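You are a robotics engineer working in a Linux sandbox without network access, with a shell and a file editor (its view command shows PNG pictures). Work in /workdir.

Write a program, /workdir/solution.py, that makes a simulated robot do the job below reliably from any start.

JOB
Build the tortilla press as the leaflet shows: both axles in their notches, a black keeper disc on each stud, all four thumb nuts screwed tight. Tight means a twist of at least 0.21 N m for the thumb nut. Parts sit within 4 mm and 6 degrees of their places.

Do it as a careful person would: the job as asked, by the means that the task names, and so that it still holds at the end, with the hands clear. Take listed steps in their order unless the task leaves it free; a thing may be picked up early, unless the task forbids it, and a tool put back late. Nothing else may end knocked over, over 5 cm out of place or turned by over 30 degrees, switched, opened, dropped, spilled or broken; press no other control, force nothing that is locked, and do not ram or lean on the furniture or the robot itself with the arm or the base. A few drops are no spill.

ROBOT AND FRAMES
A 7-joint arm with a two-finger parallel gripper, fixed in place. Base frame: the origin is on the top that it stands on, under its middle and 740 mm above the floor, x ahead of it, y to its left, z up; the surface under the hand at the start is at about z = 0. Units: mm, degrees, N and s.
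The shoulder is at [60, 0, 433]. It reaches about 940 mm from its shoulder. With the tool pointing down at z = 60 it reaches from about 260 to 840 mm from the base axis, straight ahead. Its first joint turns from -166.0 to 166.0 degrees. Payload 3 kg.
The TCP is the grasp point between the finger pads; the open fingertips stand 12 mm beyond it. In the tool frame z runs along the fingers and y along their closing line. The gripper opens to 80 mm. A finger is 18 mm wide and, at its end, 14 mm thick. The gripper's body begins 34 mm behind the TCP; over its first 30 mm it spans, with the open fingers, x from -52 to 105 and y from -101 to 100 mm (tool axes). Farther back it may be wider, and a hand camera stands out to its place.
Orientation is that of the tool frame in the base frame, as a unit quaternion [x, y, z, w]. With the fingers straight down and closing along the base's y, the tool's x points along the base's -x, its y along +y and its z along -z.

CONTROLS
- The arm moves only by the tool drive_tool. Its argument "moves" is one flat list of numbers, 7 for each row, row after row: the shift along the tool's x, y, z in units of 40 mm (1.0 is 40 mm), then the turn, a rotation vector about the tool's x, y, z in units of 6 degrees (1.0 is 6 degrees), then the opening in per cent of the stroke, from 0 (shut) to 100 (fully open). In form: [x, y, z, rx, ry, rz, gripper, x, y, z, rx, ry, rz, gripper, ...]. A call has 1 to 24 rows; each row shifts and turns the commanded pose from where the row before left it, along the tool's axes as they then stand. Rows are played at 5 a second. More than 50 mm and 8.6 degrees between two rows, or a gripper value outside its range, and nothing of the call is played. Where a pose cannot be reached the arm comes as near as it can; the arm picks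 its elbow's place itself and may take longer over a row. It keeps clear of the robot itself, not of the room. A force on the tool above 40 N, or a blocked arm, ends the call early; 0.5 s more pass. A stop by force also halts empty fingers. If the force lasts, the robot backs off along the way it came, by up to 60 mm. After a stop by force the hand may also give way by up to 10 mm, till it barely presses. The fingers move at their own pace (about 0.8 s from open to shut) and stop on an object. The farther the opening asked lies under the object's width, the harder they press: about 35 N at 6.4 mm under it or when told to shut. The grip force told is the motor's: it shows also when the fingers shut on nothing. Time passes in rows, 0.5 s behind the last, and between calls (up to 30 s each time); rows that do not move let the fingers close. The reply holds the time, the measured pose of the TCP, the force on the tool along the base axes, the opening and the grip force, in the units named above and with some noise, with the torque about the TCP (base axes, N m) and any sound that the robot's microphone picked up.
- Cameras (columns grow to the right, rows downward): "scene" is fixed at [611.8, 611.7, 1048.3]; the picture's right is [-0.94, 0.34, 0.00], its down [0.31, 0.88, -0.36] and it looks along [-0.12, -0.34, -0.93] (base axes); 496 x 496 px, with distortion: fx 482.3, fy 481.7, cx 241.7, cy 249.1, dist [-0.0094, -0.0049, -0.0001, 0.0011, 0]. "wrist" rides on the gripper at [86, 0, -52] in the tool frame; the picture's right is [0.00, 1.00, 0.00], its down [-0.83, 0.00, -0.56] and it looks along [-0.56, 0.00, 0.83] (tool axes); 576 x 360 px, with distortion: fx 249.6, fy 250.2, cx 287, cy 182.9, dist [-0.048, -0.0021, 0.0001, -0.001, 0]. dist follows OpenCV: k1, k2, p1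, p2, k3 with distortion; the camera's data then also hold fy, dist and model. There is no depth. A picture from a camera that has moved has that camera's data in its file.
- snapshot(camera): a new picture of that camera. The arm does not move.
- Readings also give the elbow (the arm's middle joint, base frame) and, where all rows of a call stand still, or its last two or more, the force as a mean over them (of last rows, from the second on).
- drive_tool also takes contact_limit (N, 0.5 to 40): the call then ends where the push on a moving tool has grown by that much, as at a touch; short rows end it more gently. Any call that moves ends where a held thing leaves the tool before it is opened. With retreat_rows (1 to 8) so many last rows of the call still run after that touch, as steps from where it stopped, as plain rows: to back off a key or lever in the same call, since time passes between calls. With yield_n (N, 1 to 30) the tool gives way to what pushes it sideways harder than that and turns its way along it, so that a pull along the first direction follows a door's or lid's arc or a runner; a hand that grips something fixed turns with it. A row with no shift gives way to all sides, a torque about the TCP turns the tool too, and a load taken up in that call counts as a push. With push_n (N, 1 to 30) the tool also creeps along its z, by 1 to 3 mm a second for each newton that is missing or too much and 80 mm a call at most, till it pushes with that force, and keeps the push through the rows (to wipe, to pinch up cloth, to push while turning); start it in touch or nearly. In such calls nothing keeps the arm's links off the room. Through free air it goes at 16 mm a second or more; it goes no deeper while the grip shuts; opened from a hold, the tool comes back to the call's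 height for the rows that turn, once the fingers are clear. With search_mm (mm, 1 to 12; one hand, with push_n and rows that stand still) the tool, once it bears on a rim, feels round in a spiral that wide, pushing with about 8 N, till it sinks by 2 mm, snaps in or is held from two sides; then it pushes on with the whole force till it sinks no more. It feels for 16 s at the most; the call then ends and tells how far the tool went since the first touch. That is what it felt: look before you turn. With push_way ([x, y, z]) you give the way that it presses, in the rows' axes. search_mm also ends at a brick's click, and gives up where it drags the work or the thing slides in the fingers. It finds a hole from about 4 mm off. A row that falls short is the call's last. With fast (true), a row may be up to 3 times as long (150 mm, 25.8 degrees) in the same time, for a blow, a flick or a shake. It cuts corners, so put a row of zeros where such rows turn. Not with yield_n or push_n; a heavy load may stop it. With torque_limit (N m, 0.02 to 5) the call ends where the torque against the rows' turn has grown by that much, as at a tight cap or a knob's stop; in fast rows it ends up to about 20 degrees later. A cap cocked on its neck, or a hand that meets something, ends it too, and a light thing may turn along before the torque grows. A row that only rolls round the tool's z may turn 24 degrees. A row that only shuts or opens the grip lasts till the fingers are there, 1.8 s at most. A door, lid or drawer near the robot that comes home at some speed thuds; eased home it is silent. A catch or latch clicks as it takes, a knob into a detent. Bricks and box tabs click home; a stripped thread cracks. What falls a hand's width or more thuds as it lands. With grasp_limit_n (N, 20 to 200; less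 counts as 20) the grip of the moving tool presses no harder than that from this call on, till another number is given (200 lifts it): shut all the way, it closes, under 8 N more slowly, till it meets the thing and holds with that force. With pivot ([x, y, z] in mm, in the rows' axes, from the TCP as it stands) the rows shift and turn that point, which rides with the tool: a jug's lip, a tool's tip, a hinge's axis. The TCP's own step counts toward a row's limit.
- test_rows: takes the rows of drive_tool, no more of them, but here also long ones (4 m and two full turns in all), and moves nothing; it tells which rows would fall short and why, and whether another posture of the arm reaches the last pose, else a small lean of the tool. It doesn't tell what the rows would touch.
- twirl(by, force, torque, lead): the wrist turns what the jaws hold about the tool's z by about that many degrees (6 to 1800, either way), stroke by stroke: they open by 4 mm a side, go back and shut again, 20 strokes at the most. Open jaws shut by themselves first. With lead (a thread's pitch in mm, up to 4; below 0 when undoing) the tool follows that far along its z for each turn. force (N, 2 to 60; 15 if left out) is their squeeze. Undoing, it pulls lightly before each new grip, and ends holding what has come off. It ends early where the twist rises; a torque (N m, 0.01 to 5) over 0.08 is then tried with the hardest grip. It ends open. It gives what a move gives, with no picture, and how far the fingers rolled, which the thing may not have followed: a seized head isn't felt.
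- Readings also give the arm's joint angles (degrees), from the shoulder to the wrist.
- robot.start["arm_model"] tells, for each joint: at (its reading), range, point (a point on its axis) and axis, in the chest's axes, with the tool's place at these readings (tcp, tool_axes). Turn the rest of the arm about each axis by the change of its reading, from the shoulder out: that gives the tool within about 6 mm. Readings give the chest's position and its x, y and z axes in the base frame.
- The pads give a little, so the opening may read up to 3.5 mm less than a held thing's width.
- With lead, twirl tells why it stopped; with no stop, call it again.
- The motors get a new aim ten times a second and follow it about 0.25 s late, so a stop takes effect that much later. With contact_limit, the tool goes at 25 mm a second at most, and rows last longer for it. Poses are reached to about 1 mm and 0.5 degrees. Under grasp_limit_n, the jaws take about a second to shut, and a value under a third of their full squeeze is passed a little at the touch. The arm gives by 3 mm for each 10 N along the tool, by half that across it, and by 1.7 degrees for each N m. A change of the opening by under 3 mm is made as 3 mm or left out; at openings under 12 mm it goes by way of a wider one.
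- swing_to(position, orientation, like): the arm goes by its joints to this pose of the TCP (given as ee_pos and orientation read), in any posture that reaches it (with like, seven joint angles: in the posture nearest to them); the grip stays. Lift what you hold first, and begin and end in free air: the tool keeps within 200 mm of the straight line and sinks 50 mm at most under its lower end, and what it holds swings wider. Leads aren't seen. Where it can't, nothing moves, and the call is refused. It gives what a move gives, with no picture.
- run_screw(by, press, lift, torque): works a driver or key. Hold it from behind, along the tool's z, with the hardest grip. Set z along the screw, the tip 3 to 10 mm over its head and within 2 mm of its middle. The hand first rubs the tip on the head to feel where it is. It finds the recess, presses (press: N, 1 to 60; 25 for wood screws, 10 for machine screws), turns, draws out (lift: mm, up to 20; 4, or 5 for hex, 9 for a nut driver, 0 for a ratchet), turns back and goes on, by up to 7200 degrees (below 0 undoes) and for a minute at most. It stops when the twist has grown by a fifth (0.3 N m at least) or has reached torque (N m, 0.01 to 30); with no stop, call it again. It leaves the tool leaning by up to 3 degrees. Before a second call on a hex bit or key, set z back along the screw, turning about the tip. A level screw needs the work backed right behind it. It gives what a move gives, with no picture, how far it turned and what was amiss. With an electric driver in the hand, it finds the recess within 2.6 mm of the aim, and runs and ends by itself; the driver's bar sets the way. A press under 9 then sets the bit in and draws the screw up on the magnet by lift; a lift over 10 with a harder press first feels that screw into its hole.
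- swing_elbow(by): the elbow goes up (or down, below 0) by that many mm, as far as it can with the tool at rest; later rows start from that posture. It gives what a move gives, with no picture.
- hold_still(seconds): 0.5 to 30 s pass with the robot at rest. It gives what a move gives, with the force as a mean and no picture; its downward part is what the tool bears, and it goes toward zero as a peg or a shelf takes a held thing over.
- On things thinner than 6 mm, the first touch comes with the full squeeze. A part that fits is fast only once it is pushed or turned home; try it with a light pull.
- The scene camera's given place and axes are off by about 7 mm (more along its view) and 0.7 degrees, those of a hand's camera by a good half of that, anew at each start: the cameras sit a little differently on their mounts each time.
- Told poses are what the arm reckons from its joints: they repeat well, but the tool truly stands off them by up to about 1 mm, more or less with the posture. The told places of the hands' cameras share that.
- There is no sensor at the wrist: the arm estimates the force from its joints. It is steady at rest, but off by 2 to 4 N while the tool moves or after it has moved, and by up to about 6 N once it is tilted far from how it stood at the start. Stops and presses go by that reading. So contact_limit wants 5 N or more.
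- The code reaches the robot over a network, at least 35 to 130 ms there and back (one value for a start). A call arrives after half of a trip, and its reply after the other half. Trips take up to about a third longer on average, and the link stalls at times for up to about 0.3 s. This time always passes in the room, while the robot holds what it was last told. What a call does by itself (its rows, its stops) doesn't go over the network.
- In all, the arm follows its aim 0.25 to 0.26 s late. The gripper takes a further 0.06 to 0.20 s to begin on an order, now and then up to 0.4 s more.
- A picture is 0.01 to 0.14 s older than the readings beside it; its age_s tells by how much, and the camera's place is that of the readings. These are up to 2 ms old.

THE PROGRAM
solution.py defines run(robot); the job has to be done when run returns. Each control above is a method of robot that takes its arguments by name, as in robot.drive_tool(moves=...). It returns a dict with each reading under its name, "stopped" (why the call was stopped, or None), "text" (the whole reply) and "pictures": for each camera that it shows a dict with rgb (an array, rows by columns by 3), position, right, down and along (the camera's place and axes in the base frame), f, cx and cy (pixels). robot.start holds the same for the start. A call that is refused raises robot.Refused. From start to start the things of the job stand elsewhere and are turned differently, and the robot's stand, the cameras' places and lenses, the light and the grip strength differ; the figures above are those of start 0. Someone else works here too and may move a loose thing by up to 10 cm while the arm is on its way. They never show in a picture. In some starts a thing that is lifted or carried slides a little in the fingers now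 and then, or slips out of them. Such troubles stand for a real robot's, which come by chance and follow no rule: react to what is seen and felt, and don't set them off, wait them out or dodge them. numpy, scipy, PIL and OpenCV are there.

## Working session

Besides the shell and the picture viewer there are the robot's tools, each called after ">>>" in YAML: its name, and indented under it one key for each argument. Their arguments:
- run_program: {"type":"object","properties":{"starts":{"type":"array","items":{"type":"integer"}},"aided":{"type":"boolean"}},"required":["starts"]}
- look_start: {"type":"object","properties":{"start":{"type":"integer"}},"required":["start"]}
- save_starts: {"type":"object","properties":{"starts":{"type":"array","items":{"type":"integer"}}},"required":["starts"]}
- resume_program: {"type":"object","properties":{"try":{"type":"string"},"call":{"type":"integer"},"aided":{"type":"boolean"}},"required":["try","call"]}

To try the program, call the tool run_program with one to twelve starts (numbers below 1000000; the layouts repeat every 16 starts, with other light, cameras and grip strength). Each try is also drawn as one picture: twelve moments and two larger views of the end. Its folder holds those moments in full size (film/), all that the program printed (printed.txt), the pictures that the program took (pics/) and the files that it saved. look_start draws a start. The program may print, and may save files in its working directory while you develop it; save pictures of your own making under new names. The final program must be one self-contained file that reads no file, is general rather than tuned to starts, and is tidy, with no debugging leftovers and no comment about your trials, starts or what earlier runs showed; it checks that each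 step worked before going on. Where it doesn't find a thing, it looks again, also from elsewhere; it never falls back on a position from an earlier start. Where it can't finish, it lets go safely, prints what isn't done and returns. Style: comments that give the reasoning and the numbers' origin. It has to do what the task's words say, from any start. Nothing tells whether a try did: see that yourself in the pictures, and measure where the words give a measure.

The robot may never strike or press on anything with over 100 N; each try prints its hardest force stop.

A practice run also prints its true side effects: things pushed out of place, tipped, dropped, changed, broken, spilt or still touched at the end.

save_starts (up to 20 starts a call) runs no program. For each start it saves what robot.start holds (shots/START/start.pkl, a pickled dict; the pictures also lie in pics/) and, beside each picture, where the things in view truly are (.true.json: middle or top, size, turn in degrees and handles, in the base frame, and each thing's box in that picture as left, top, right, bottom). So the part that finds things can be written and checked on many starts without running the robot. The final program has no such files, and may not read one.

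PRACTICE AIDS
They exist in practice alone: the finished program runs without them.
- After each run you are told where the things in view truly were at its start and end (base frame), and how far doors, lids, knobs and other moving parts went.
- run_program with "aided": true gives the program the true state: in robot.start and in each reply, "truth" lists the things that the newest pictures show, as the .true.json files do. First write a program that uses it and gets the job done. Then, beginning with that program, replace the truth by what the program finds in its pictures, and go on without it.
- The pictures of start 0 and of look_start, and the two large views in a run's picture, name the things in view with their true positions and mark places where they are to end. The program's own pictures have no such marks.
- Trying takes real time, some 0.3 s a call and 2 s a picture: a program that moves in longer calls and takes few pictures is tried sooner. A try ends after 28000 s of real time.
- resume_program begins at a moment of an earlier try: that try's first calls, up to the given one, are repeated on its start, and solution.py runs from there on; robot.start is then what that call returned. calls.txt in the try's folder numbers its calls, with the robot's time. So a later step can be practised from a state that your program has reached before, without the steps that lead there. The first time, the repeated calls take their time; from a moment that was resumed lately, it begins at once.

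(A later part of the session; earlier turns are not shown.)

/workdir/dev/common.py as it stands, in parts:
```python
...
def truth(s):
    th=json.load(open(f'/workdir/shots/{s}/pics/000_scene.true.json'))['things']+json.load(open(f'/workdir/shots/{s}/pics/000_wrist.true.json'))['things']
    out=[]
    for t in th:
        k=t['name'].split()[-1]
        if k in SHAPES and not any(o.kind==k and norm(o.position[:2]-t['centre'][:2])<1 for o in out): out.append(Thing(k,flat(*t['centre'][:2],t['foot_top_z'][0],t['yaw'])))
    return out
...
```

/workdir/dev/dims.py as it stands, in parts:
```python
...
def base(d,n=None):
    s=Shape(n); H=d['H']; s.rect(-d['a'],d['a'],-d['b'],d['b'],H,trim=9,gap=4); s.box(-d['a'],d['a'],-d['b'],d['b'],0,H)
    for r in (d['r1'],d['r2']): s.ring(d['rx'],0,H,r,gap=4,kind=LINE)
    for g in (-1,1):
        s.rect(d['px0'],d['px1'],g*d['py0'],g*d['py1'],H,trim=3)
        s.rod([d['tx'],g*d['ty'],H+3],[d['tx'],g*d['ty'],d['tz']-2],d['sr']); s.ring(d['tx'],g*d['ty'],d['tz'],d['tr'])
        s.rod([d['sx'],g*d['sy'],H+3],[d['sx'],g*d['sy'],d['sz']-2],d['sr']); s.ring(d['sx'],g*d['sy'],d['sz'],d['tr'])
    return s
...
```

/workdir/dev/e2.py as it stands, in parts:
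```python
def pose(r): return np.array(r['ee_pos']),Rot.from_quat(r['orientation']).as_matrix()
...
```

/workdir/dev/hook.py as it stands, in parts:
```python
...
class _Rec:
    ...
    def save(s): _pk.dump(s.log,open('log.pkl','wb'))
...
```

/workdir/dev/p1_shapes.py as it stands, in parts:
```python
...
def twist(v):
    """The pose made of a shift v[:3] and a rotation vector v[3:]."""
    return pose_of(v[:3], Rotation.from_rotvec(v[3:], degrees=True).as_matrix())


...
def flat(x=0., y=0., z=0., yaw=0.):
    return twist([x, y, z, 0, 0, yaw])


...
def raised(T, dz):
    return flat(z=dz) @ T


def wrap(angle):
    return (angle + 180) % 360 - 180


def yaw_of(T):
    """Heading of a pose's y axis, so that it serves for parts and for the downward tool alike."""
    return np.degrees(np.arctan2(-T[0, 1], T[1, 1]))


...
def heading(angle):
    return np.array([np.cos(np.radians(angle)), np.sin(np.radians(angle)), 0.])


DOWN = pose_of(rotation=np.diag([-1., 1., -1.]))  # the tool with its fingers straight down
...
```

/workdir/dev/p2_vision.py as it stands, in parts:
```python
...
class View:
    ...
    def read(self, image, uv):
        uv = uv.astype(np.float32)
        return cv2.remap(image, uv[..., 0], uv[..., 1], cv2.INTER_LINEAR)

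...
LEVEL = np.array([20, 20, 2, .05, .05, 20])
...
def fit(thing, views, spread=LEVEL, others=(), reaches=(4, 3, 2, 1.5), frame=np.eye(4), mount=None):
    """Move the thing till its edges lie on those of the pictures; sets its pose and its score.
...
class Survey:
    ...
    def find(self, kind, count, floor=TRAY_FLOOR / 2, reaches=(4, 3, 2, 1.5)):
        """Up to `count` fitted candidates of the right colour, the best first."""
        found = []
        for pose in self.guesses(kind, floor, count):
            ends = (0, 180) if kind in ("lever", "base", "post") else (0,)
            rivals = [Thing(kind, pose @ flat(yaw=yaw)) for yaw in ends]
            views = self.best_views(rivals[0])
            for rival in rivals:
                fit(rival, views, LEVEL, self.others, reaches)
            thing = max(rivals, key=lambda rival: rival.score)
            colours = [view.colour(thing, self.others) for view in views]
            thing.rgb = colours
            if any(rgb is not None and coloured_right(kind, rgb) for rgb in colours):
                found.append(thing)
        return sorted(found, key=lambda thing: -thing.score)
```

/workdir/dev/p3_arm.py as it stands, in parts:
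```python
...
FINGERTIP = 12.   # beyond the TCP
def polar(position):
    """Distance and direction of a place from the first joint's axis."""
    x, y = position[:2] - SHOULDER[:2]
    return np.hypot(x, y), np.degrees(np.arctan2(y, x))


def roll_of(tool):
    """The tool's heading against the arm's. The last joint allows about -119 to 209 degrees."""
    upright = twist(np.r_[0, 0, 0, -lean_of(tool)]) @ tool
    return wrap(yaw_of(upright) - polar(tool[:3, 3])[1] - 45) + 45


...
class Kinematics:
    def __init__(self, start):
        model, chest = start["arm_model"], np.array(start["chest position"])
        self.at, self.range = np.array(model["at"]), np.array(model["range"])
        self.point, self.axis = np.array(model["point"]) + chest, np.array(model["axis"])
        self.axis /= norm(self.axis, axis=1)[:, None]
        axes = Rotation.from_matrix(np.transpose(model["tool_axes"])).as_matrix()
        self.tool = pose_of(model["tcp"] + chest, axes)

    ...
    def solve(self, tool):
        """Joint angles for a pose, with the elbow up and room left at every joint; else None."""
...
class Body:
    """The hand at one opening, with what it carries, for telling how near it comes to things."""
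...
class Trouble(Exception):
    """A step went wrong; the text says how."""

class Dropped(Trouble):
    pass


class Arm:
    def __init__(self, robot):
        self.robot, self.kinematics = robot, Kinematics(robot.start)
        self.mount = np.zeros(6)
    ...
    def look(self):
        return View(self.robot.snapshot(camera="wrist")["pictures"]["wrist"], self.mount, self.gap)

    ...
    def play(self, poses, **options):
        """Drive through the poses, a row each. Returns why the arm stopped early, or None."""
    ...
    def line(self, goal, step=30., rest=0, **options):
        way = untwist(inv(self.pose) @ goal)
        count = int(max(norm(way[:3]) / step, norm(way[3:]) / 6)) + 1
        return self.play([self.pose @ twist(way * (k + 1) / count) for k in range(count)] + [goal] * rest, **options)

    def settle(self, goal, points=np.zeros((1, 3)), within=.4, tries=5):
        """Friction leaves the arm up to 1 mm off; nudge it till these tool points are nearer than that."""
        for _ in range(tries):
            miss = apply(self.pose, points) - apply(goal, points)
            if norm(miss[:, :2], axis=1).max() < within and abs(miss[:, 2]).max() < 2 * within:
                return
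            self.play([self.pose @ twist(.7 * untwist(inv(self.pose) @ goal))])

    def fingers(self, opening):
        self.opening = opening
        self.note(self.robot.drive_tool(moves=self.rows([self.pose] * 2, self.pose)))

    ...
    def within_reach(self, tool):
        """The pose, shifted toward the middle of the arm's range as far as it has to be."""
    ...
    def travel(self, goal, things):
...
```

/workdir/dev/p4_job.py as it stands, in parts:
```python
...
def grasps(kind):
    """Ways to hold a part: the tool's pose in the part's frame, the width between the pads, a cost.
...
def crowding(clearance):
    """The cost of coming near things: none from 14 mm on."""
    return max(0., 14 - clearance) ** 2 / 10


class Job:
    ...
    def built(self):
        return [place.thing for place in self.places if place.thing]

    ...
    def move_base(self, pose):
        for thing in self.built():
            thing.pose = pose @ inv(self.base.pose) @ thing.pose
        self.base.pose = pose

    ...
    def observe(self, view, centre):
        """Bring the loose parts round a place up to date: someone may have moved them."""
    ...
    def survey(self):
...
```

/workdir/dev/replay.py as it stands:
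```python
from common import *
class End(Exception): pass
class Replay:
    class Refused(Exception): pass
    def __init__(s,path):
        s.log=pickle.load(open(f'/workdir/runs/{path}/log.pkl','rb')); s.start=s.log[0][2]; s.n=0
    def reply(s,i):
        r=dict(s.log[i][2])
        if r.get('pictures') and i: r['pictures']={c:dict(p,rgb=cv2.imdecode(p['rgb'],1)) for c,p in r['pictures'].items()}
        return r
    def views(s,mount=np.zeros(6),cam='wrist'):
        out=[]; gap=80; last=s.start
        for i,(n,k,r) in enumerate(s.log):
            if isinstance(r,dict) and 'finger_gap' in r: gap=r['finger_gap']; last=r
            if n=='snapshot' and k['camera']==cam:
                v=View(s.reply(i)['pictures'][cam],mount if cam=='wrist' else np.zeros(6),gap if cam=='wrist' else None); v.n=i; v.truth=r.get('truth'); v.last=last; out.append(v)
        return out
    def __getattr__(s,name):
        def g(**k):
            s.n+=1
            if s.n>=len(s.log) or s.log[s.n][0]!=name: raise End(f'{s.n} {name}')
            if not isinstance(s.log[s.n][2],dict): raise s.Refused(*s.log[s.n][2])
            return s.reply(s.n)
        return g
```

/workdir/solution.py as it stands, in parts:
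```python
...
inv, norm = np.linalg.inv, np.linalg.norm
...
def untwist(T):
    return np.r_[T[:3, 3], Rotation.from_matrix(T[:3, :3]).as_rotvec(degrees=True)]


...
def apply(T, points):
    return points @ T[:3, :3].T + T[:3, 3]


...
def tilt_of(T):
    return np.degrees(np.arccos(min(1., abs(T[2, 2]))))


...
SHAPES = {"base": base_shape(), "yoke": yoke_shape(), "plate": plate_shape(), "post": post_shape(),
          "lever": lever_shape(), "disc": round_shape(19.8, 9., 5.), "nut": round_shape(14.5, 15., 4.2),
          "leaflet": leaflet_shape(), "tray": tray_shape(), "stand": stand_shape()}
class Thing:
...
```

```bash
cd /workdir; cat dev/p4_job.py; cat dev/hook.py dev/e3.py dev/replay.py dev/common.py dev/sheet.py
```

```text
# -------------------------------------------------------------------------------------- the job

PARTS = {"plate": 1, "yoke": 1, "lever": 1, "post": 2, "disc": 4, "nut": 4}
WIDTH = {"yoke": 36., "plate": 24., "post": 32., "lever": 24., "disc": 40., "nut": 30.}
SURE = .55     # a true fit scores 0.7 and more, clutter under 0.45
SAFE_Z = 340.  # the fingers pass over the leaflet, the tallest thing here


class Place:
    """Where a part belongs, in the base's frame, and how far above that it first meets anything."""

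    def __init__(self, kind, name, x, y, z, entry, yaws=(0,)):
        self.kind, self.name, self.entry = kind, name, entry
        self.poses = [flat(x, y, z, yaw) for yaw in yaws]
        self.thing = None


def places():
    """The leaflet's steps 2 to 7. The posts' notches face each other; the lever lies on the bar."""
    studs = [(stud, f"{'tall' if stud in TALL_STUDS else 'short'} stud {i % 2 + 1}", z)
             for i, (stud, z) in enumerate(zip(SHORT_STUDS + TALL_STUDS, (62, 62, 96, 96)))]
    round_ = range(0, 360, 15)
    return ([Place("yoke", "hinge yoke", -104, 0, BASE_TOP, 47, (0, 180)),
             Place("plate", "top plate", -18, 0, BASE_TOP, 14),
             Place("post", "lever post 1", 104, -37, 32, 85, (180,)),
             Place("post", "lever post 2", 104, 37, 32, 85),
             Place("lever", "press lever", 6, 0, 80, 16)]
            + [Place("disc", f"keeper disc on {name}", *stud, z, STUD_TOP[stud] - z, round_)
               for stud, name, z in studs]
            + [Place("nut", f"thumb nut on {name}", *stud, z + 9, STUD_TOP[stud] - z - 9, round_)
               for stud, name, z in studs])


def grasps(kind):
    """Ways to hold a part: the tool's pose in the part's frame, the width between the pads, a cost.

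    The tool may tip about the closing line, which leaves the pads flat on the part.
    """
    if kind == "yoke":      # on a block; the bridge between them is too low
        spots = [(0, y, 18, yaw, 36, abs(y) / 20) for y in (-66, -44, 44, 66) for yaw in (90, -90)]
    elif kind == "plate":   # on the bar, near the centre of mass
        spots = [(8, y, 34.5, yaw, 24, abs(y) / 5) for y in (-24, -12, 0, 12, 24) for yaw in (90, -90)]
    elif kind == "post":    # high up, so that the stud comes through below the hand's body
        spots = ([(0, 2, 57, yaw, 32, 0) for yaw in (90, -90)] + [(0, 0, 57, yaw, 46, 3) for yaw in (0, 180)])
    elif kind == "lever":   # with one end under the camera, which tells where it is in the fingers
        spots = [(x, 0, 14, yaw, 24, cost) for x, yaw, cost in ((30, 180, 0), (-30, 0, 2), (-50, 0, 5))]
    else:
        spots = [(0, 0, 0, yaw, WIDTH[kind], 0) for yaw in range(0, 360, 15)]
    for (x, y, z, yaw, width, cost), tip in itertools.product(spots, (0, -10, 10, -20, 20, -30, 30)):
        lowest = FINGERTIP * np.cos(np.radians(tip)) + 9 * np.sin(np.radians(abs(tip)))
        floor = 21.5 if kind == "plate" else 1.2
        yield (flat(x, y, max(z, floor + lowest), yaw) @ DOWN @ twist([0, 0, 0, 0, tip, 0]),
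               width, cost + abs(tip) / (2 if SHAPES[kind].drum else 4))


def crowding(clearance):
    """The cost of coming near things: none from 14 mm on."""
    return max(0., 14 - clearance) ** 2 / 10


class Job:
    def __init__(self, robot):
        self.robot, self.arm = robot, Arm(robot)
        self.stand = Thing("stand", np.eye(4))
        self.base = self.leaflet = None
        self.trays, self.loose = [], []
        self.places = places()

    # ---- what is known

    def built(self):
        return [place.thing for place in self.places if place.thing]

    def things(self, but=None):
        known = [self.stand, self.base, self.leaflet] + self.trays + self.loose + self.built()
        return [thing for thing in known if thing and thing is not but]

    def missing(self, kind):
        return PARTS[kind] - sum(thing.kind == kind for thing in self.loose + self.built() + [self.arm.held] if thing)

    def move_base(self, pose):
        for thing in self.built():
            thing.pose = pose @ inv(self.base.pose) @ thing.pose
        self.base.pose = pose

    def in_the_way(self, thing):
        """Whether a candidate stands in something known."""
        middle = apply(thing.pose, thing.shape.boxes.mean(1))
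        return any(other.distance(middle).min() < 6 for other in self.things() if other.kind != "tray")

    def discover(self, views, centre, reach):
        """Search a square of the table for the parts that are not accounted for."""
        survey = Survey(views, centre[:2] - reach, centre[:2] + reach, self.things())
        for kind in PARTS:
            if self.missing(kind) > 0:
                for thing in survey.find(kind, self.missing(kind) + 4):
                    if thing.score > SURE and self.missing(kind) > 0 and not self.in_the_way(thing):
                        self.loose.append(thing)
                        survey.others.append(thing)
                        survey.layers.clear()

    def observe(self, view, centre):
        """Bring the loose parts round a place up to date: someone may have moved them."""
        for thing in list(self.loose):
            top = apply(thing.pose, thing.shape.point[thing.shape.search])
            others = self.things(thing)
            if view.sees(top, others).mean() > .6 and view.grain(top).min() < 1.3:
                refit(thing, [view], others)
                if thing.score < SURE:
                    self.loose.remove(thing)
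        self.discover([view], centre, 200)

    # ---- looking round

    def view_from(self, target, z, roll, tip=0):
        """A wrist picture of the target, from the TCP height z, with the tool at this roll."""
        radius, direction = polar(target)
        tool = tool_at(radius, direction, z, roll, np.zeros(3)) @ twist([0, 0, 0, 0, tip, 0])
        ray = tool[:3, :3] @ CAMERA[:3, :3] @ [0, -.15, 1]  # a little above the picture's middle: no fingers
        eye = apply(tool, CAMERA[:3, 3])
        tool[:2, 3] += (target - eye - ray * (target[2] - eye[2]) / ray[2])[:2]
        self.arm.travel(self.arm.within_reach(tool), self.things())
        return self.arm.look()

    def scene_view(self):
        return View(self.robot.snapshot(camera="scene")["pictures"]["scene"])

    def find_base(self):
        """The scene camera says where to look; the wrist camera has to confirm it."""
        scene = self.scene_view()
        middle = scene.eye - scene.pose[:3, 2] * scene.eye[2] / scene.pose[2, 2]
        survey = Survey([scene], middle[:2] - 600, middle[:2] + 600, [self.stand])
        spots = [thing.position for thing in survey.find("base", 6, 0., (8, 5, 3, 2, 1.5))[:2]]
        spots += [middle] + [middle + 250 * heading(a) for a in range(0, 360, 90)]
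        for spot in spots:
            view = self.view_from(spot, SAFE_Z, 0)
            found = Survey([view], spot[:2] - 300, spot[:2] + 300, [self.stand]).find("base", 3, 0., (6, 4, 3, 2, 1.5))
            if found and found[0].score > SURE:
                self.base = found[0]
                return scene, view
        raise Trouble("the press base was not found")

    def calibrate(self, views):
        """Fit the base and the camera's mount together. The table is at z = 0 to about 1 mm."""
        self.base.pose = flat(*self.base.position[:2], 0, yaw_of(self.base.pose))
        self.arm.mount = fit(self.base, views, np.array([20, 20, .2, .02, .02, 20]), (),
                             (6, 5, 4, 3, 2, 1.5, 1.5), mount=self.arm.mount)

    def survey(self):
        arm = self.arm
        arm.fingers(80)
        arm.line(arm.within_reach(raised(arm.pose, max(0, SAFE_Z - arm.pose[2, 3]))))
        scene, view = self.find_base()
        centre = self.base.position.copy()
        views = [view] + [self.view_from(centre, SAFE_Z, roll) for roll in (90, 180, -90)]
        self.calibrate(views)
        around = Survey(views, centre[:2] - 600, centre[:2] + 600, self.things())
        leaflets = [thing for thing in around.find("leaflet", 8, 0., (8, 5, 3, 2, 1.5)) if thing.score > SURE]
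        self.leaflet = leaflets[0] if leaflets else None
        # Nearer and tipped views tell the mount's shift from its turn.
        views += [self.view_from(centre + [0, 0, BASE_TOP], 190, roll, tip)
                  for roll, tip in ((-90, 0), (0, 20), (90, -15), (180, 10))]
        self.calibrate(views)
        around = Survey(views, centre[:2] - 600, centre[:2] + 600, self.things())
        for tray in around.find("tray", 5, 0., (6, 4, 3, 2, 1.5)):
            if tray.score > SURE and all(norm(tray.position - other.position) > 280 for other in self.trays):
                self.trays.append(tray)
        for tray in sorted(self.trays, key=lambda tray: polar(tray.position)[0]):
            near = [self.view_from(tray.position, 300, roll) for roll in (90, 0)]
            fit(tray, near, LEVEL, self.things(tray))
            views += near
        self.discover(views, centre, 650)
        return views


def refit(thing, views, others):
    """Fit a loose part as lying flat, or as tipped (on a tray's rim) where that is clearly better."""
    level = Thing(thing.kind, flat(*thing.position, yaw_of(thing.pose)))
    fit(level, views, LEVEL, others)
    fit(thing, views, ASKEW, others)
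    if tilt_of(thing.pose) < 5 or thing.score < level.score + .03:
        thing.pose, thing.score = level.pose, level.score


import pickle as _pk, time as _tm
class _Rec:
    def __init__(s,robot): s._r=robot; s.start=robot.start; s.Refused=robot.Refused; s.log=[('start',{},robot.start)]; s.n=0
    def __getattr__(s,name):
        f=getattr(s._r,name)
        def g(**k):
            try: r=f(**k)
            except s.Refused as e:
                s.log.append((name,k,e.args)); raise
            s.n+=1; q=dict(r)
            if q.get('pictures'): q['pictures']={c:dict(p,rgb=cv2.imencode('.png',p['rgb'])[1]) for c,p in q['pictures'].items()}
            s.log.append((name,k,q))
            if r.get('stopped'): print(f'   [{s.n}] {name} stopped:',r['stopped'])
            return r
        return g
    def save(s): _pk.dump(s.log,open('log.pkl','wb'))
np.set_printoptions(suppress=True,precision=1,linewidth=160)
def run(robot):
    rec=_Rec(robot)
    try:
        job=Job(rec); job.survey()
        print('mount',np.round(job.arm.mount,2).tolist())
        print(' '.join(f'{t.kind}{t.position.round().astype(int).tolist()}y{yaw_of(t.pose):.0f}s{t.score:.2f}' for t in job.things()[1:]))
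    finally: rec.save()
from common import *
class End(Exception): pass
class Replay:
    class Refused(Exception): pass
        s.log=pickle.load(open(f'/workdir/runs/{path}/log.pkl','rb')); s.start=s.log[0][2]; s.n=0
    def reply(s,i):
        r=dict(s.log[i][2])
        if r.get('pictures') and i: r['pictures']={c:dict(p,rgb=cv2.imdecode(p['rgb'],1)) for c,p in r['pictures'].items()}
        return r
    def views(s,mount=np.zeros(6),cam='wrist'):
        out=[]; gap=80; last=s.start
        for i,(n,k,r) in enumerate(s.log):
            if isinstance(r,dict) and 'finger_gap' in r: gap=r['finger_gap']; last=r
            if n=='snapshot' and k['camera']==cam:
                v=View(s.reply(i)['pictures'][cam],mount if cam=='wrist' else np.zeros(6),gap if cam=='wrist' else None); v.n=i; v.truth=r.get('truth'); v.last=last; out.append(v)
        return out
    def __getattr__(s,name):
        def g(**k):
            s.n+=1
            if s.n>=len(s.log) or s.log[s.n][0]!=name: raise End(f'{s.n} {name}')
            if not isinstance(s.log[s.n][2],dict): raise s.Refused(*s.log[s.n][2])
            return s.reply(s.n)
        return g
import sys,os,pickle,json,glob,time
sys.path.insert(0,'/workdir/dev')
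from sheet import *
for f in sorted(glob.glob('/workdir/dev/p[0-9]_*.py')): exec(compile(open(f).read(),f,'exec'))
np.set_printoptions(suppress=True,precision=1,linewidth=160)
def truth(s):
    th=json.load(open(f'/workdir/shots/{s}/pics/000_scene.true.json'))['things']+json.load(open(f'/workdir/shots/{s}/pics/000_wrist.true.json'))['things']
    out=[]
    for t in th:
        k=t['name'].split()[-1]
        if k in SHAPES and not any(o.kind==k and norm(o.position[:2]-t['centre'][:2])<1 for o in out): out.append(Thing(k,flat(*t['centre'][:2],t['foot_top_z'][0],t['yaw'])))
    return out
def overlay(view,things,scale=1,mask=False,others=()):
    im=cv2.resize(view.rgb,None,fx=scale,fy=scale,interpolation=cv2.INTER_CUBIC)
    if mask:
        m=cv2.resize(view.free,None,fx=scale,fy=scale,interpolation=0); cv2.drawContours(im,cv2.findContours(m,cv2.RETR_LIST,1)[0],-1,(255,0,255),1)
    for t in things:
        i,uv,n,st=view.edges(t,[o for o in list(things)+list(others) if o is not t],1.5)
        p=view.project(apply(t.pose,t.shape.outline(apply(inv(t.pose),view.eye))[i]))
        for u,q,w in zip(p,uv,st): cv2.circle(im,tuple(np.round((u+.5)*scale-.5).astype(int)),int(scale>2.5),(0,255,255) if w>.3 and norm(u-q)<.8 else (255,0,0),-1)
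    return im
import cv2,numpy as np
def sheet(ims,cols,path='/tmp/a.png',scale=1):
    ims=[cv2.resize(i,None,fx=scale,fy=scale,interpolation=cv2.INTER_CUBIC) if scale!=1 else i for i in ims]
    h=max(i.shape[0] for i in ims); w=max(i.shape[1] for i in ims)
    ims=[cv2.copyMakeBorder(i,0,h-i.shape[0],0,w-i.shape[1],0) for i in ims]
    while len(ims)%cols: ims.append(np.zeros_like(ims[0]))
    cv2.imwrite(path,np.vstack([np.hstack(ims[i:i+cols]) for i in range(0,len(ims),cols)])[:,:,::-1])
```

View /workdir/start0/pics/000_scene.png

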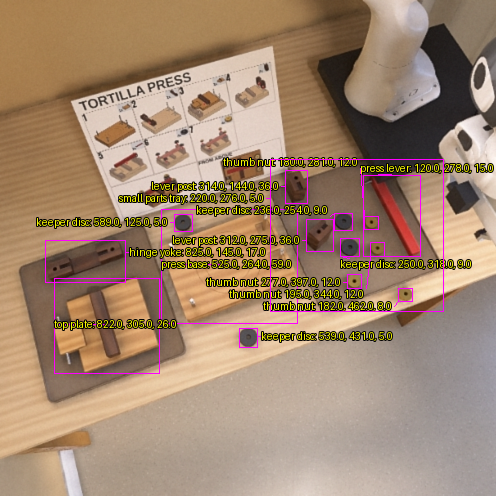

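>>> run_program:
  starts: [0]
  aided: true

```text
start 0: the program ran to its end; ended at 71 s after 34 calls; force stops 0; side effects: none; picture: runs/006_start0/film.png
truly, at the start (base frame, mm): press base middle [525.0, 264.0, 59.0], turned -178.0 degrees; hinge yoke middle [825.0, 145.0, 17.0], turned -89.0 degrees; top plate middle [822.0, 305.0, 26.0], turned -179.0 degrees; lever post middle [314.0, 144.0, 36.0], turned -180.0 degrees; lever post middle [312.0, 275.0, 36.0], turned -66.0 degrees; press lever middle [120.0, 278.0, 15.0], turned -90.0 degrees; keeper disc middle [589.0, 125.0, 5.0], turned -22.0 degrees; keeper disc middle [236.0, 254.0, 9.0], turned 7.0 degrees; keeper disc middle [539.0, 431.0, 5.0], turned -152.0 degrees; keeper disc middle [250.0, 318.0, 9.0], turned 180.0 degrees; thumb nut middle [277.0, 397.0, 12.0], turned 47.0 degrees; thumb nut middle [195.0, 344.0, 12.0], turned 160.0 degrees; thumb nut middle [182.0, 462.0, 8.0], turned -38.0 degrees; thumb nut middle [180.0, 281.0, 12.0], turned 180.0 degrees; small parts tray middle [220.0, 276.0, 5.0], turned -180.0 degrees
truly, at the end (base frame, mm): press base middle [525.0, 264.0, 59.0], turned -178.0 degrees; hinge yoke middle [825.0, 145.0, 17.0], turned -89.0 degrees; top plate middle [822.0, 305.0, 26.0], turned -179.0 degrees; lever post middle [314.0, 144.0, 36.0], turned -180.0 degrees; lever post middle [312.0, 275.0, 36.0], turned -66.0 degrees; press lever middle [120.0, 278.0, 15.0], turned -90.0 degrees; keeper disc middle [589.0, 125.0, 5.0], turned -22.0 degrees; keeper disc middle [236.0, 254.0, 9.0], turned 7.0 degrees; keeper disc middle [539.0, 431.0, 5.0], turned -152.0 degrees; keeper disc middle [250.0, 318.0, 9.0], turned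 180.0 degrees; thumb nut middle [277.0, 397.0, 12.0], turned 47.0 degrees; thumb nut middle [195.0, 344.0, 12.0], turned 160.0 degrees; thumb nut middle [182.0, 462.0, 8.0], turned -38.0 degrees; thumb nut middle [180.0, 281.0, 12.0], turned 180.0 degrees; large parts tray middle [823.0, 260.0, 5.0], turned -179.0 degrees; tortilla press leaflet middle [514.0, -19.0, 133.0], turned 179.0 degrees
mount [3.43, -2.59, 3.41, 0.14, 0.65, -0.28]
base[524, 265, 0]y-178s0.89 leaflet[509, -14, 3]y179s0.73 tray[823, 261, 0]y1s0.78 tray[220, 277, 0]y0s0.78 tray[286, -49, -5]y-0s0.23 plate[822, 306, 3]y-179s0.77 yoke[824, 145, 3]y91s0.86 lever[118, 281, 2]y-90s0.93 post[312, 276, 3]y-66s0.87 post[314, 145, 3]y-180s0.78 disc[589, 125, -2]y0s0.84 disc[236, 255, 4]y0s0.77 disc[250, 319, 4]y0s0.76 disc[538, 431, -1]y-0s0.73 nut[194, 346, 3]y-0s0.79 nut[182, 462, 0]y-0s0.78 nut[276, 398, 4]y-0s0.74 nut[180, 282, 3]y-0s0.73
```

View /workdir/runs/006_start0/film.png

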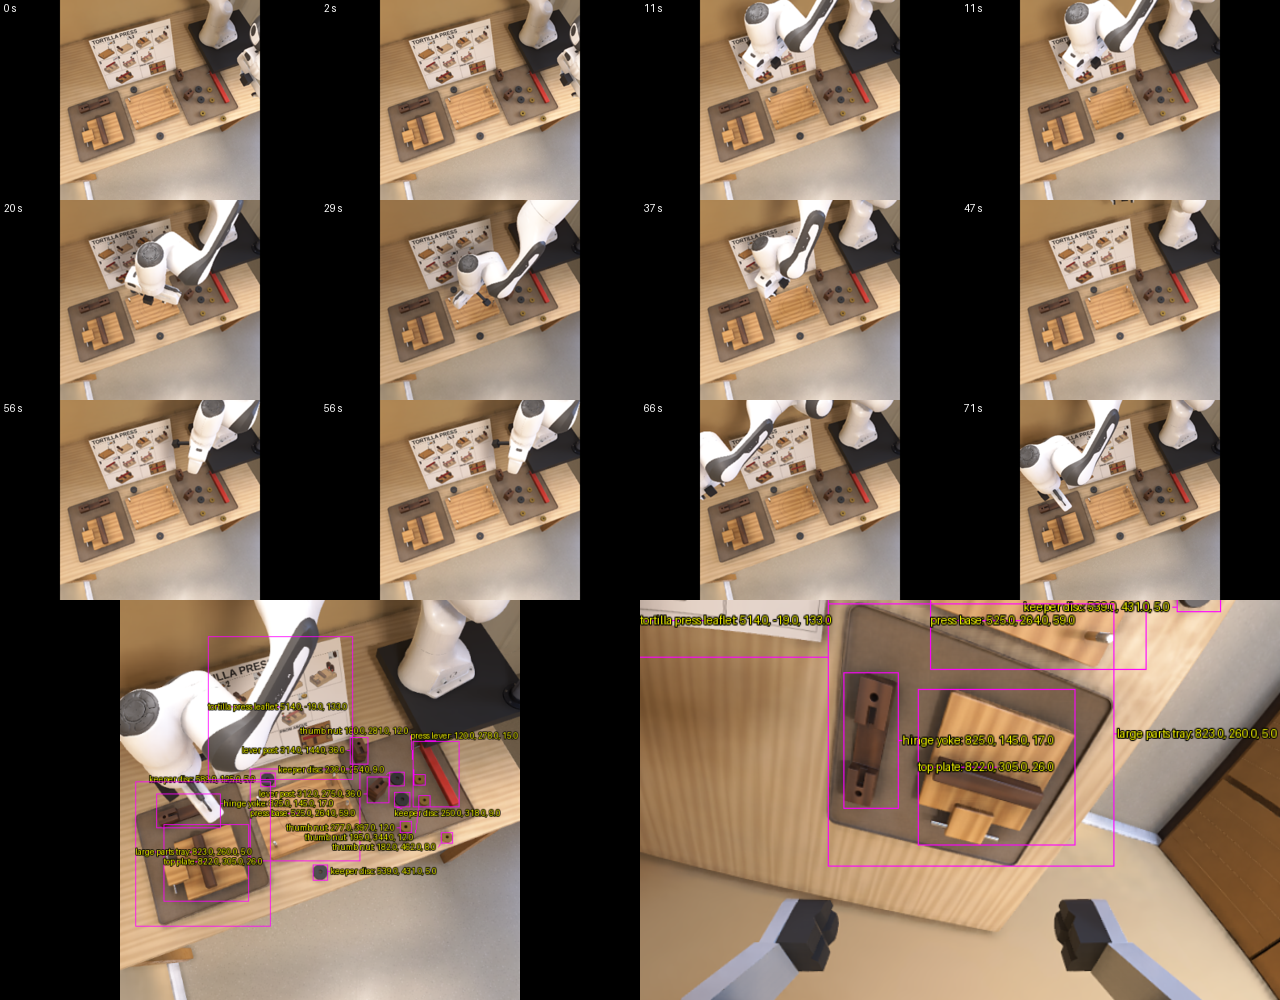

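```bash
cd /workdir; cat runs/006_start0/calls.txt; ls runs/006_start0 runs/006_start0/film runs/006_start0/pics | head -70; cd dev; python -c "
from replay import *
r=Replay('006_start0')
for t in r.start['truth'][:4]: print(t)
print(r.log[3][2]['text'])
"
```

```text
1 1.0 s drive_tool
2 1.7 s drive_tool
3 1.8 s snapshot
4 6.6 s drive_tool
5 6.7 s snapshot
6 11.0 s drive_tool
7 11.1 s snapshot
8 14.7 s drive_tool
9 14.7 s snapshot
10 20.2 s drive_tool
11 24.2 s drive_tool
12 24.2 s snapshot
13 29.2 s drive_tool
14 29.2 s snapshot
15 33.0 s drive_tool
16 33.1 s snapshot
17 36.9 s drive_tool
18 36.9 s snapshot
19 40.8 s drive_tool
20 40.8 s snapshot
21 47.1 s drive_tool
22 47.1 s snapshot
23 50.8 s drive_tool
24 50.8 s snapshot
25 56.2 s drive_tool
26 57.2 s drive_tool
27 57.3 s snapshot
28 60.9 s drive_tool
29 60.9 s snapshot
30 66.4 s drive_tool
31 67.2 s drive_tool
32 67.2 s snapshot
33 70.8 s drive_tool
34 70.9 s snapshot
runs/006_start0:
calls.txt
film
film.png
log.pkl
pics
printed.txt
solution.py

runs/006_start0/film:
00_0s.png
01_2s.png
02_11s.png
03_11s.png
04_20s.png
05_29s.png
06_37s.png
07_47s.png
08_56s.png
09_56s.png
10_66s.png
11_71s.png

runs/006_start0/pics:
000_scene.json
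000_scene.png
000_wrist.json
000_wrist.png
003_scene.json
003_scene.png
005_wrist.json
005_wrist.png
008_wrist.json
008_wrist.png
010_wrist.json
010_wrist.png
014_wrist.json
014_wrist.png
017_wrist.json
017_wrist.png
019_wrist.json
019_wrist.png
022_wrist.json
022_wrist.png
024_wrist.json
024_wrist.png
027_wrist.json
027_wrist.png
029_wrist.json
029_wrist.png
033_wrist.json
033_wrist.png
035_wrist.json
035_wrist.png
039_wrist.json
039_wrist.png
041_wrist.json
041_wrist.png
{'name': 'press base', 'centre': [525.0, 264.0, 59.0], 'size': [256.0, 180.0, 117.0], 'yaw': -178.0, 'tilt': 0, 'foot_top_z': [0.0, 117.0]}
{'name': 'hinge yoke', 'centre': [825.0, 145.0, 17.0], 'size': [36.0, 168.0, 26.0], 'yaw': -89.0, 'tilt': 0, 'foot_top_z': [4.0, 30.0]}
{'name': 'top plate', 'centre': [822.0, 305.0, 26.0], 'size': [196.0, 160.0, 44.0], 'yaw': -179.0, 'tilt': 0, 'foot_top_z': [4.0, 48.0]}
{'name': 'lever post', 'centre': [314.0, 144.0, 36.0], 'size': [32.0, 46.0, 64.0], 'yaw': -180.0, 'tilt': 0, 'foot_top_z': [4.0, 68.0]}
taken
```

```bash
cd /workdir/dev; cat > r1.py <<'E'
from common import *
for s in range(16):
    st=pickle.load(open(f'/workdir/shots/{s}/start.pkl','rb')); K=Kinematics(st)
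    th=truth(s); out=f'{s:2d} '
    for t in th:
        if t.kind=='base': out+=f'base r{polar(t.position)[0]:.0f} a{polar(t.position)[1]:.0f} y{yaw_of(t.pose):.0f}| '
    for t in th:
        if t.kind in('plate','yoke'):
            r,a=polar(t.position); out+=f'{t.kind} r{r:.0f} rel{wrap(yaw_of(t.pose)-a):.0f}: '
            spots=[(8,y,34.5) for y in (0,-20,20,-50,50)] if t.kind=='plate' else [(0,y,18) for y in (-44,44,-66,66)]
            res=[]
            for p in spots:
                best=None
                for mis in (0,5,10,15,20,25,30,35):
                    for tip in (0,10,-10,20,-20,30,-30):
                        for yaw in (90,-90):
                            for sg in (1,-1):
                                T=t.pose@flat(*p,yaw)@DOWN@twist([0,0,0,0,tip,0])@twist([0,0,0,sg*mis,0,0])
                                if best is None and np.dot(T[:3,2],heading(a))>=-1e-6 and K.solve(raised(T,25)) is not None: best=(mis,abs(tip))
                        if best: break
                    if best: break
                res.append(f'{p[1]}:{best[0]}/{best[1]}' if best else f'{p[1]}:-')
            out+=' '.join(res)+' | '
    print(out)
E
python r1.py
```

```text
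 0 base r535 a30 y-178| yoke r779 rel-100: -44:0/0 44:0/20 -66:0/0 66:0/30 | plate r821 rel159: 0:5/20 -20:5/30 20:5/10 -50:10/30 50:0/20 | 
 1 base r598 a40 y179| yoke r823 rel-109: -44:0/0 44:- -66:0/0 66:- | plate r835 rel69: 0:0/30 -20:10/30 20:0/20 -50:- 50:0/10 | 
 2 base r542 a30 y-177| yoke r809 rel-104: -44:0/0 44:10/30 -66:0/0 66:- | plate r863 rel156: 0:25/20 -20:35/20 20:20/20 -50:- 50:15/20 | 
 3 base r578 a35 y180| yoke r804 rel-104: -44:0/0 44:0/30 -66:0/0 66:- | plate r857 rel156: 0:20/20 -20:25/30 20:15/30 -50:- 50:10/30 | 
 4 base r541 a38 y-179| yoke r760 rel-106: -44:0/0 44:0/10 -66:0/0 66:0/20 | plate r819 rel153: 0:0/30 -20:5/20 20:0/20 -50:10/30 50:0/10 | 
 5 base r541 a31 y179| yoke r792 rel-100: -44:0/0 44:0/30 -66:0/0 66:- | plate r860 rel-150: 0:20/30 -20:15/20 20:35/20 -50:10/20 50:- | 
 6 base r524 a37 y-174| yoke r766 rel-104: -44:0/0 44:0/10 -66:0/0 66:0/20 | plate r840 rel-148: 0:10/20 -20:5/20 20:15/20 -50:0/20 50:25/30 | 
 7 base r534 a-54 y90| yoke r759 rel-112: -44:0/0 44:0/10 -66:0/0 66:0/20 | plate r833 rel-127: 0:0/20 -20:0/20 20:5/30 -50:0/10 50:- | 
 8 base r568 a36 y86| yoke r745 rel81: -44:0/10 44:0/0 -66:0/10 66:0/0 | plate r827 rel154: 0:5/20 -20:10/20 20:0/30 -50:15/20 50:0/20 | 
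 9 base r534 a31 y-179| yoke r844 rel53: -44:- 44:0/20 -66:- 66:0/10 | plate r835 rel154: 0:10/20 -20:10/30 20:5/20 -50:20/20 50:0/30 | 
10 base r619 a40 y176| yoke r833 rel-109: -44:0/10 44:- -66:0/0 66:- | plate r836 rel60: 0:0/30 -20:10/30 20:0/20 -50:- 50:0/10 | 
11 base r564 a42 y180| yoke r753 rel-111: -44:0/0 44:0/10 -66:0/0 66:0/20 | plate r855 rel156: 0:20/20 -20:25/20 20:15/20 -50:- 50:10/20 | 
12 base r546 a37 y-179| yoke r493 rel-125: -44:0/0 44:0/0 -66:0/0 66:0/0 | plate r844 rel68: 0:0/30 -20:- 20:0/20 -50:- 50:0/10 | 
13 base r501 a42 y-175| yoke r766 rel-125: -44:0/0 44:0/10 -66:0/0 66:0/20 | plate r810 rel155: 0:0/20 -20:0/30 20:0/10 -50:5/30 50:0/0 | 
14 base r597 a-18 y-135| yoke r826 rel-96: -44:0/10 44:- -66:0/0 66:- | plate r856 rel164: 0:25/10 -20:25/20 20:20/10 -50:35/20 50:20/0 | 
15 base r562 a31 y180| yoke r825 rel-99: -44:0/0 44:- -66:0/0 66:- | plate r829 rel-107: 0:0/20 -20:0/10 20:0/30 -50:0/0 50:- | 
```

```bash
cd /workdir/dev; python - <<'E'
s=open('common.py').read()
s=s.replace("for f in sorted(glob.glob('/workdir/dev/p[0-9]_*.py')): exec(compile(open(f).read(),f,'exec'))","open('/tmp/all.py','w').write(''.join(open(f).read() for f in sorted(glob.glob('/workdir/dev/p[0-9]_*.py'))))\nexec(compile(open('/tmp/all.py').read(),'/tmp/all.py','exec'))")
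open('common.py','w').write(s)
s=open('p2_vision.py').read().replace("            thing.rgb = colours\n","")
open('p2_vision.py','w').write(s)
s=open('p4_job.py').read()
a=s.index('def refit(')
refit=s[a:]
s=s[:a].rstrip()+'\n\n'
s=s.replace("def crowding(",refit.rstrip()+"\n\n\ndef crowding(")
s=s.replace("""            fit(tray, near, LEVEL, self.things(tray))
            views += near
""","""            fit(tray, near, LEVEL, self.things(tray))
            views += near
        self.trays = [tray for tray in self.trays if tray.score > SURE]
""")
open('p4_job.py','w').write(s)
E
cat > p5_pick.py <<'E'
    # ---- taking a part

    def goal_cost(self, place, goal, width):
        """What speaks against letting go of a part with the tool at this pose; None if it can't be."""
        things = self.things()
        if not all(self.arm.reaches(T, things) for T in (goal, raised(goal, place.entry + 25))):
            return None
        clearance = Body(width + 6).clearance(goal, things)
        return None if clearance < 0 else crowding(clearance) / 2 + abs(roll_of(goal) - 45) / 100

    def plan(self, thing, place):
        """The best way to take the thing to its place, or None."""
        others, best, goals = self.things(thing), None, {}
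        bodies = {}
        for grasp, width, cost, slant in sorted(grasps(thing.kind), key=lambda option: option[2]):
            if best and cost > best.cost:
                break
            tool = thing.pose @ grasp @ twist([0, 0, 0, slant, 0, 0])
            if not self.arm.reaches(tool, others) or not self.arm.reaches(raised(tool, 25), others):
                continue
            opening = width / np.cos(np.radians(slant)) + 10 + abs(slant) / 3
            body = bodies.setdefault(opening, Body(opening)) if opening not in bodies else bodies[opening]
            clearance = min(body.clearance(tool @ flat(z=-back), others) for back in (0, 12, 30))
            cost += crowding(clearance)
            if clearance < 1 or (best and cost > best.cost):
                continue
            for pose in place.poses:
                goal = self.base.pose @ pose @ grasp
                key = goal.round(1).tobytes()
                if key not in goals:
                    goals[key] = self.goal_cost(place, goal, width)
                if goals[key] is not None and (best is None or cost + goals[key] < best.cost):
                    best = Plan(cost + goals[key], thing, grasp, slant, width, opening)
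        return best

    def take(self, plan):
        """Look at the part from near by, grasp it and lift it clear."""
        arm, thing = self.arm, plan.thing
        arm.opening = plan.opening
        arm.travel(arm.within_reach(plan.tool() @ flat(z=-75)), self.things())
        views = [arm.look()]
        before = thing.pose
        self.observe(views[0], thing.position)
        if thing not in self.loose or norm(thing.position - before[:3, 3]) > 8:
            raise Moved(f"the {thing.kind} is not where it was")
        depth = thing.shape.boxes[..., 2].max() - plan.grasp[2, 3] + FINGERTIP + 8
        arm.line(plan.tool() @ flat(z=-depth), 12, 1)
        views.append(arm.look())
        refit(thing, views, self.things(thing))
        print('  take', thing.kind, thing.position, round(yaw_of(thing.pose), 1), 'score %.2f' % thing.score, 'tilt %.1f' % tilt_of(thing.pose))
        if thing.score < SURE:
            raise Moved(f"the {thing.kind} is not where it was")
        tool = plan.tool()
        arm.settle(tool @ flat(z=-depth), within=.7)
        stopped = arm.line(tool, 4, 1, contact_limit=8)
        if stopped:
            arm.line(tool @ flat(z=-depth), 8)
            raise Trouble(f"the fingers met something on the way to the {thing.kind}")
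        print('  at', untwist(inv(tool) @ arm.pose), arm.reply['force'])
        arm.fingers(0)
        print('  gap', arm.gap, arm.reply['gripper_force'], arm.reply['force'], untwist(inv(tool) @ arm.pose))
        if not -4.5 < arm.gap - plan.width < 2 + abs(plan.slant) / 2:
            arm.fingers(plan.opening)
            arm.line(tool @ flat(z=-depth), 8)
            raise Trouble(f"the fingers missed the {thing.kind}")
        self.loose.remove(thing)
        miss = untwist(inv(tool) @ arm.pose) * [1, 0, 1, 0, 1, 0]   # the pads square the part up in the rest
        arm.held, arm.grip = thing, inv(plan.grasp @ twist(miss))
        arm.line(raised(arm.pose, 25), 6, 1)
        print('  lifted', arm.gap, arm.reply['force'], arm.reply['ft_torque'])

    # ---- putting it in its place

    def measure_grip(self, view):
        """Fit the held part. Flat pads leave it free only to slide on them and to turn about their axis."""
        arm, thing = self.arm, self.arm.held
        rivals = [Thing(thing.kind, arm.pose @ arm.grip) for _ in range(2)]
        for rival, reaches in zip(rivals, ((4, 3, 2, 1.5, 1.5), (16, 12, 8, 6, 4, 3, 2, 1.5, 1.5))):
            fit(rival, [view], np.array([5, .5, 5, 1, 8, 1]), (), reaches, frame=inv(arm.grip))
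        best = max(rivals, key=lambda rival: rival.score + .02 * (rival is rivals[0]))
        print('  grip', untwist(inv(arm.pose) @ best.pose @ inv(arm.grip)).round(2).tolist(), '%.2f %.2f' % (rivals[0].score, rivals[1].score))
        thing.pose, thing.score = best.pose, best.score
        if best.score > .4:
            arm.grip = inv(arm.pose) @ best.pose

    def measure_base(self, view):
        """The arm is up to 1 mm off its told pose, so the base is fitted anew from where it now stands."""
        seen = Thing("base", self.base.pose)
        fit(seen, [view], np.array([2, 2, .7, .05, .05, 1]), self.built() + [t for t in [self.arm.held] if t], (5, 3, 2, 1.5, 1.5))
        print('  base', untwist(inv(self.base.pose) @ seen.pose).round(2).tolist(), '%.2f' % seen.score)
        if seen.score > .4:
            self.move_base(seen.pose)

    def aim(self, place, pose):
        return self.base.pose @ pose @ inv(self.arm.grip)

    def bring(self, place):
        """Carry the held part to just over its place and line it up there. Returns its pose to be."""
        arm, thing = self.arm, self.arm.held
        self.measure_grip(arm.look())
        costs = [self.goal_cost(place, self.aim(place, pose), arm.gap + 2) for pose in place.poses]
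        if all(cost is None for cost in costs):
            raise Trouble(f"the {thing.kind} is held so that it can't be put in place")
        pose = place.poses[np.argmin([np.inf if cost is None else cost for cost in costs])]
        arm.travel(raised(self.aim(place, pose), place.entry + 20), self.things())
        arm.play([arm.pose])
        view = arm.look()
        self.measure_grip(view)
        self.measure_base(view)
        over = raised(self.aim(place, pose), place.entry + 3)
        arm.line(over, 6, 1)
        arm.settle(over, apply(arm.grip, np.array(KEY_POINTS[thing.kind], float)))
        print('  over', untwist(inv(over) @ arm.pose).round(2).tolist())
        view = arm.look()
        self.measure_grip(view)
        return pose

    def lower(self, place, pose):
        arm = self.arm
        goal = self.aim(place, pose)
        height = lambda: arm.pose[2, 3] - goal[2, 3]
        start = raised(arm.pose, -height())
        heights = np.r_[np.arange(height() - 1, place.entry - 5, -1.), np.arange(place.entry - 5, 6, -3.), np.arange(6, -3.1, -1.)]
        stopped = arm.play([raised(start, h) for h in heights], contact_limit=8)
        print('  lowered to %.1f' % height(), untwist(inv(goal) @ arm.pose).round(2).tolist(), arm.reply['force'], stopped)
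        return height()

    def let_go(self, place, pose):
        arm, thing = self.arm, self.arm.held
        arm.held = None
        arm.fingers(min(80, arm.gap + 10))
        arm.line(arm.pose @ flat(z=-25), 8)
        arm.line(raised(arm.pose, 45), 20, 1)
        thing.pose = self.base.pose @ pose
        view = arm.look()
        seen = Thing(thing.kind, thing.pose)
        fit(seen, [view], np.array([3, 3, 3, 3, 3, 3]), self.things(), (5, 3, 2, 1.5, 1.5))
        print('  placed', untwist(inv(thing.pose) @ seen.pose).round(2).tolist(), '%.2f' % seen.score)
        place.thing = thing

    def step(self, place):
        print(place.name)
        for attempt in range(4):
            plans = [plan for thing in self.loose if thing.kind == place.kind for plan in [self.plan(thing, place)] if plan]
            plan = min(plans, key=lambda plan: plan.cost)
            print('  plan cost %.1f slant %d' % (plan.cost, plan.slant), untwist(plan.grasp @ inv(DOWN)))
            try:
                self.take(plan)
                break
            except Moved as e:
                print(e)
        pose = self.bring(place)
        if place.kind == 'nut': return pose
        self.lower(place, pose)
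        self.let_go(place, pose)


E
python - <<'E'
s=open('p4_job.py').read()
a=s.index("    for (x, y, z, yaw, width, cost), tip in"); b=s.index("def refit(")
s=s[:a]+'''    slants = (0, -5, 5, -10, 10, -15, 15, -20, 20, -25, 25) if kind == "plate" else (0,)
    for (x, y, z, yaw, width, cost), tip, slant in itertools.product(spots, (0, -10, 10, -20, 20, -30, 30), slants):
        lowest = (FINGERTIP * np.cos(np.radians(tip)) + 9 * np.sin(np.radians(abs(tip)))
                  + (width / 2 + 14) * np.sin(np.radians(abs(slant))))
        floor = 21.5 if kind == "plate" else 1.2
        yield (flat(x, y, max(z, floor + lowest), yaw) @ DOWN @ twist([0, 0, 0, 0, tip, 0]),
               width, cost + abs(tip) / (2 if SHAPES[kind].drum else 4) + abs(slant) / 2, slant)


class Plan:
    def __init__(self, cost, thing, grasp, slant, width, opening):
        self.cost, self.thing, self.grasp = cost, thing, grasp
        self.slant, self.width, self.opening = slant, width, opening

    def tool(self):
        return self.thing.pose @ self.grasp @ twist([0, 0, 0, self.slant, 0, 0])


'''+s[b:]
s=s.replace('SURE = .55','''KEY_POINTS = {"yoke": [(0, -66, 0), (0, 66, 0)], "plate": [(-86, -53, 22), (-86, 53, 22)],
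              "post": [(0, 7, 0), (0, 7, 64)], "lever": [(98, -31, 9), (98, 31, 9)],
              "disc": [(0, 0, 0)], "nut": [(0, 0, 0)]}
SURE = .55''')
open('p4_job.py','w').write(s)
s=open('p3_arm.py').read()
s=s.replace('''class Dropped(Trouble):
    pass
''','''class Dropped(Trouble):
    pass


class Moved(Trouble):
    pass
''')
open('p3_arm.py','w').write(s)
E
cat >> hook.py <<'E'
def _dump(job):
    f=lambda t: None if t is None else (t.kind,t.pose.tolist(),t.score)
    a=job.arm
    return dict(base=f(job.base),leaflet=f(job.leaflet),trays=[f(t) for t in job.trays],loose=[f(t) for t in job.loose],built=[f(p.thing) for p in job.places],
        mount=a.mount.tolist(),opening=a.opening,held=f(a.held),grip=None if a.grip is None else a.grip.tolist())
def _load(job,d):
    f=lambda t: None if t is None else Thing(t[0],np.array(t[1]),t[2])
    job.base,job.leaflet,job.trays,job.loose=f(d['base']),f(d['leaflet']),[f(t) for t in d['trays']],[f(t) for t in d['loose']]
    for p,t in zip(job.places,d['built']): p.thing=f(t)
    a=job.arm; a.mount=np.array(d['mount']); a.opening=d['opening']; a.held=f(d['held']); a.grip=None if d['grip'] is None else np.array(d['grip'])
def _mark(job):
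    r=job.robot; r.states[r.n]=_dump(job); print(f'[{r.n}]',end=' ')
E
sed -i "s/s.log=\[('start',{},robot.start)\]; s.n=0/s.log=[('start',{},robot.start)]; s.n=_N0; s.states={}/; s/def save(s): .*/def save(s): _pk.dump(s.log,open('log.pkl','wb')); _pk.dump((s.states,s.start['arm_model'],s.start['chest position']),open('states.pkl','wb'))/" hook.py
sed -i "s/s._r=robot; s.start=robot.start;/s._r=robot; s.start=dict(robot.start,**_MODEL);/" hook.py
cat > build.py <<'E'
import sys,glob,pickle
src=''.join(open(f).read() for f in sorted(glob.glob('/workdir/dev/p[0-9]_*.py')))
st,n0,model=None,0,{}
if len(sys.argv)>2:
    states,am,cp=pickle.load(open(f'/workdir/runs/{sys.argv[2]}/states.pkl','rb')); n0=int(sys.argv[3]); st=states[n0]; model={'arm_model':am,'chest position':cp}
src+=f'\n_STATE={st!r}\n_N0={n0}\n_MODEL={model!r}\n'.replace('np.float64','float')+open('/workdir/dev/hook.py').read()+open('/workdir/dev/'+sys.argv[1]).read()
open('/workdir/solution.py','w').write(src)
E
cat > e4.py <<'E'
def run(robot):
    rec=_Rec(robot)
    try:
        job=Job(rec)
        if _STATE: _load(job,_STATE)
        else: job.survey()
        for place in job.places:
            if place.thing: continue
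            _mark(job); job.step(place)
            if place.kind=='nut': _mark(job); break
    finally: rec.save()
E
python build.py e4.py; python -c "import ast;ast.parse(open('/workdir/solution.py').read())"
```

```text
(no output)
```

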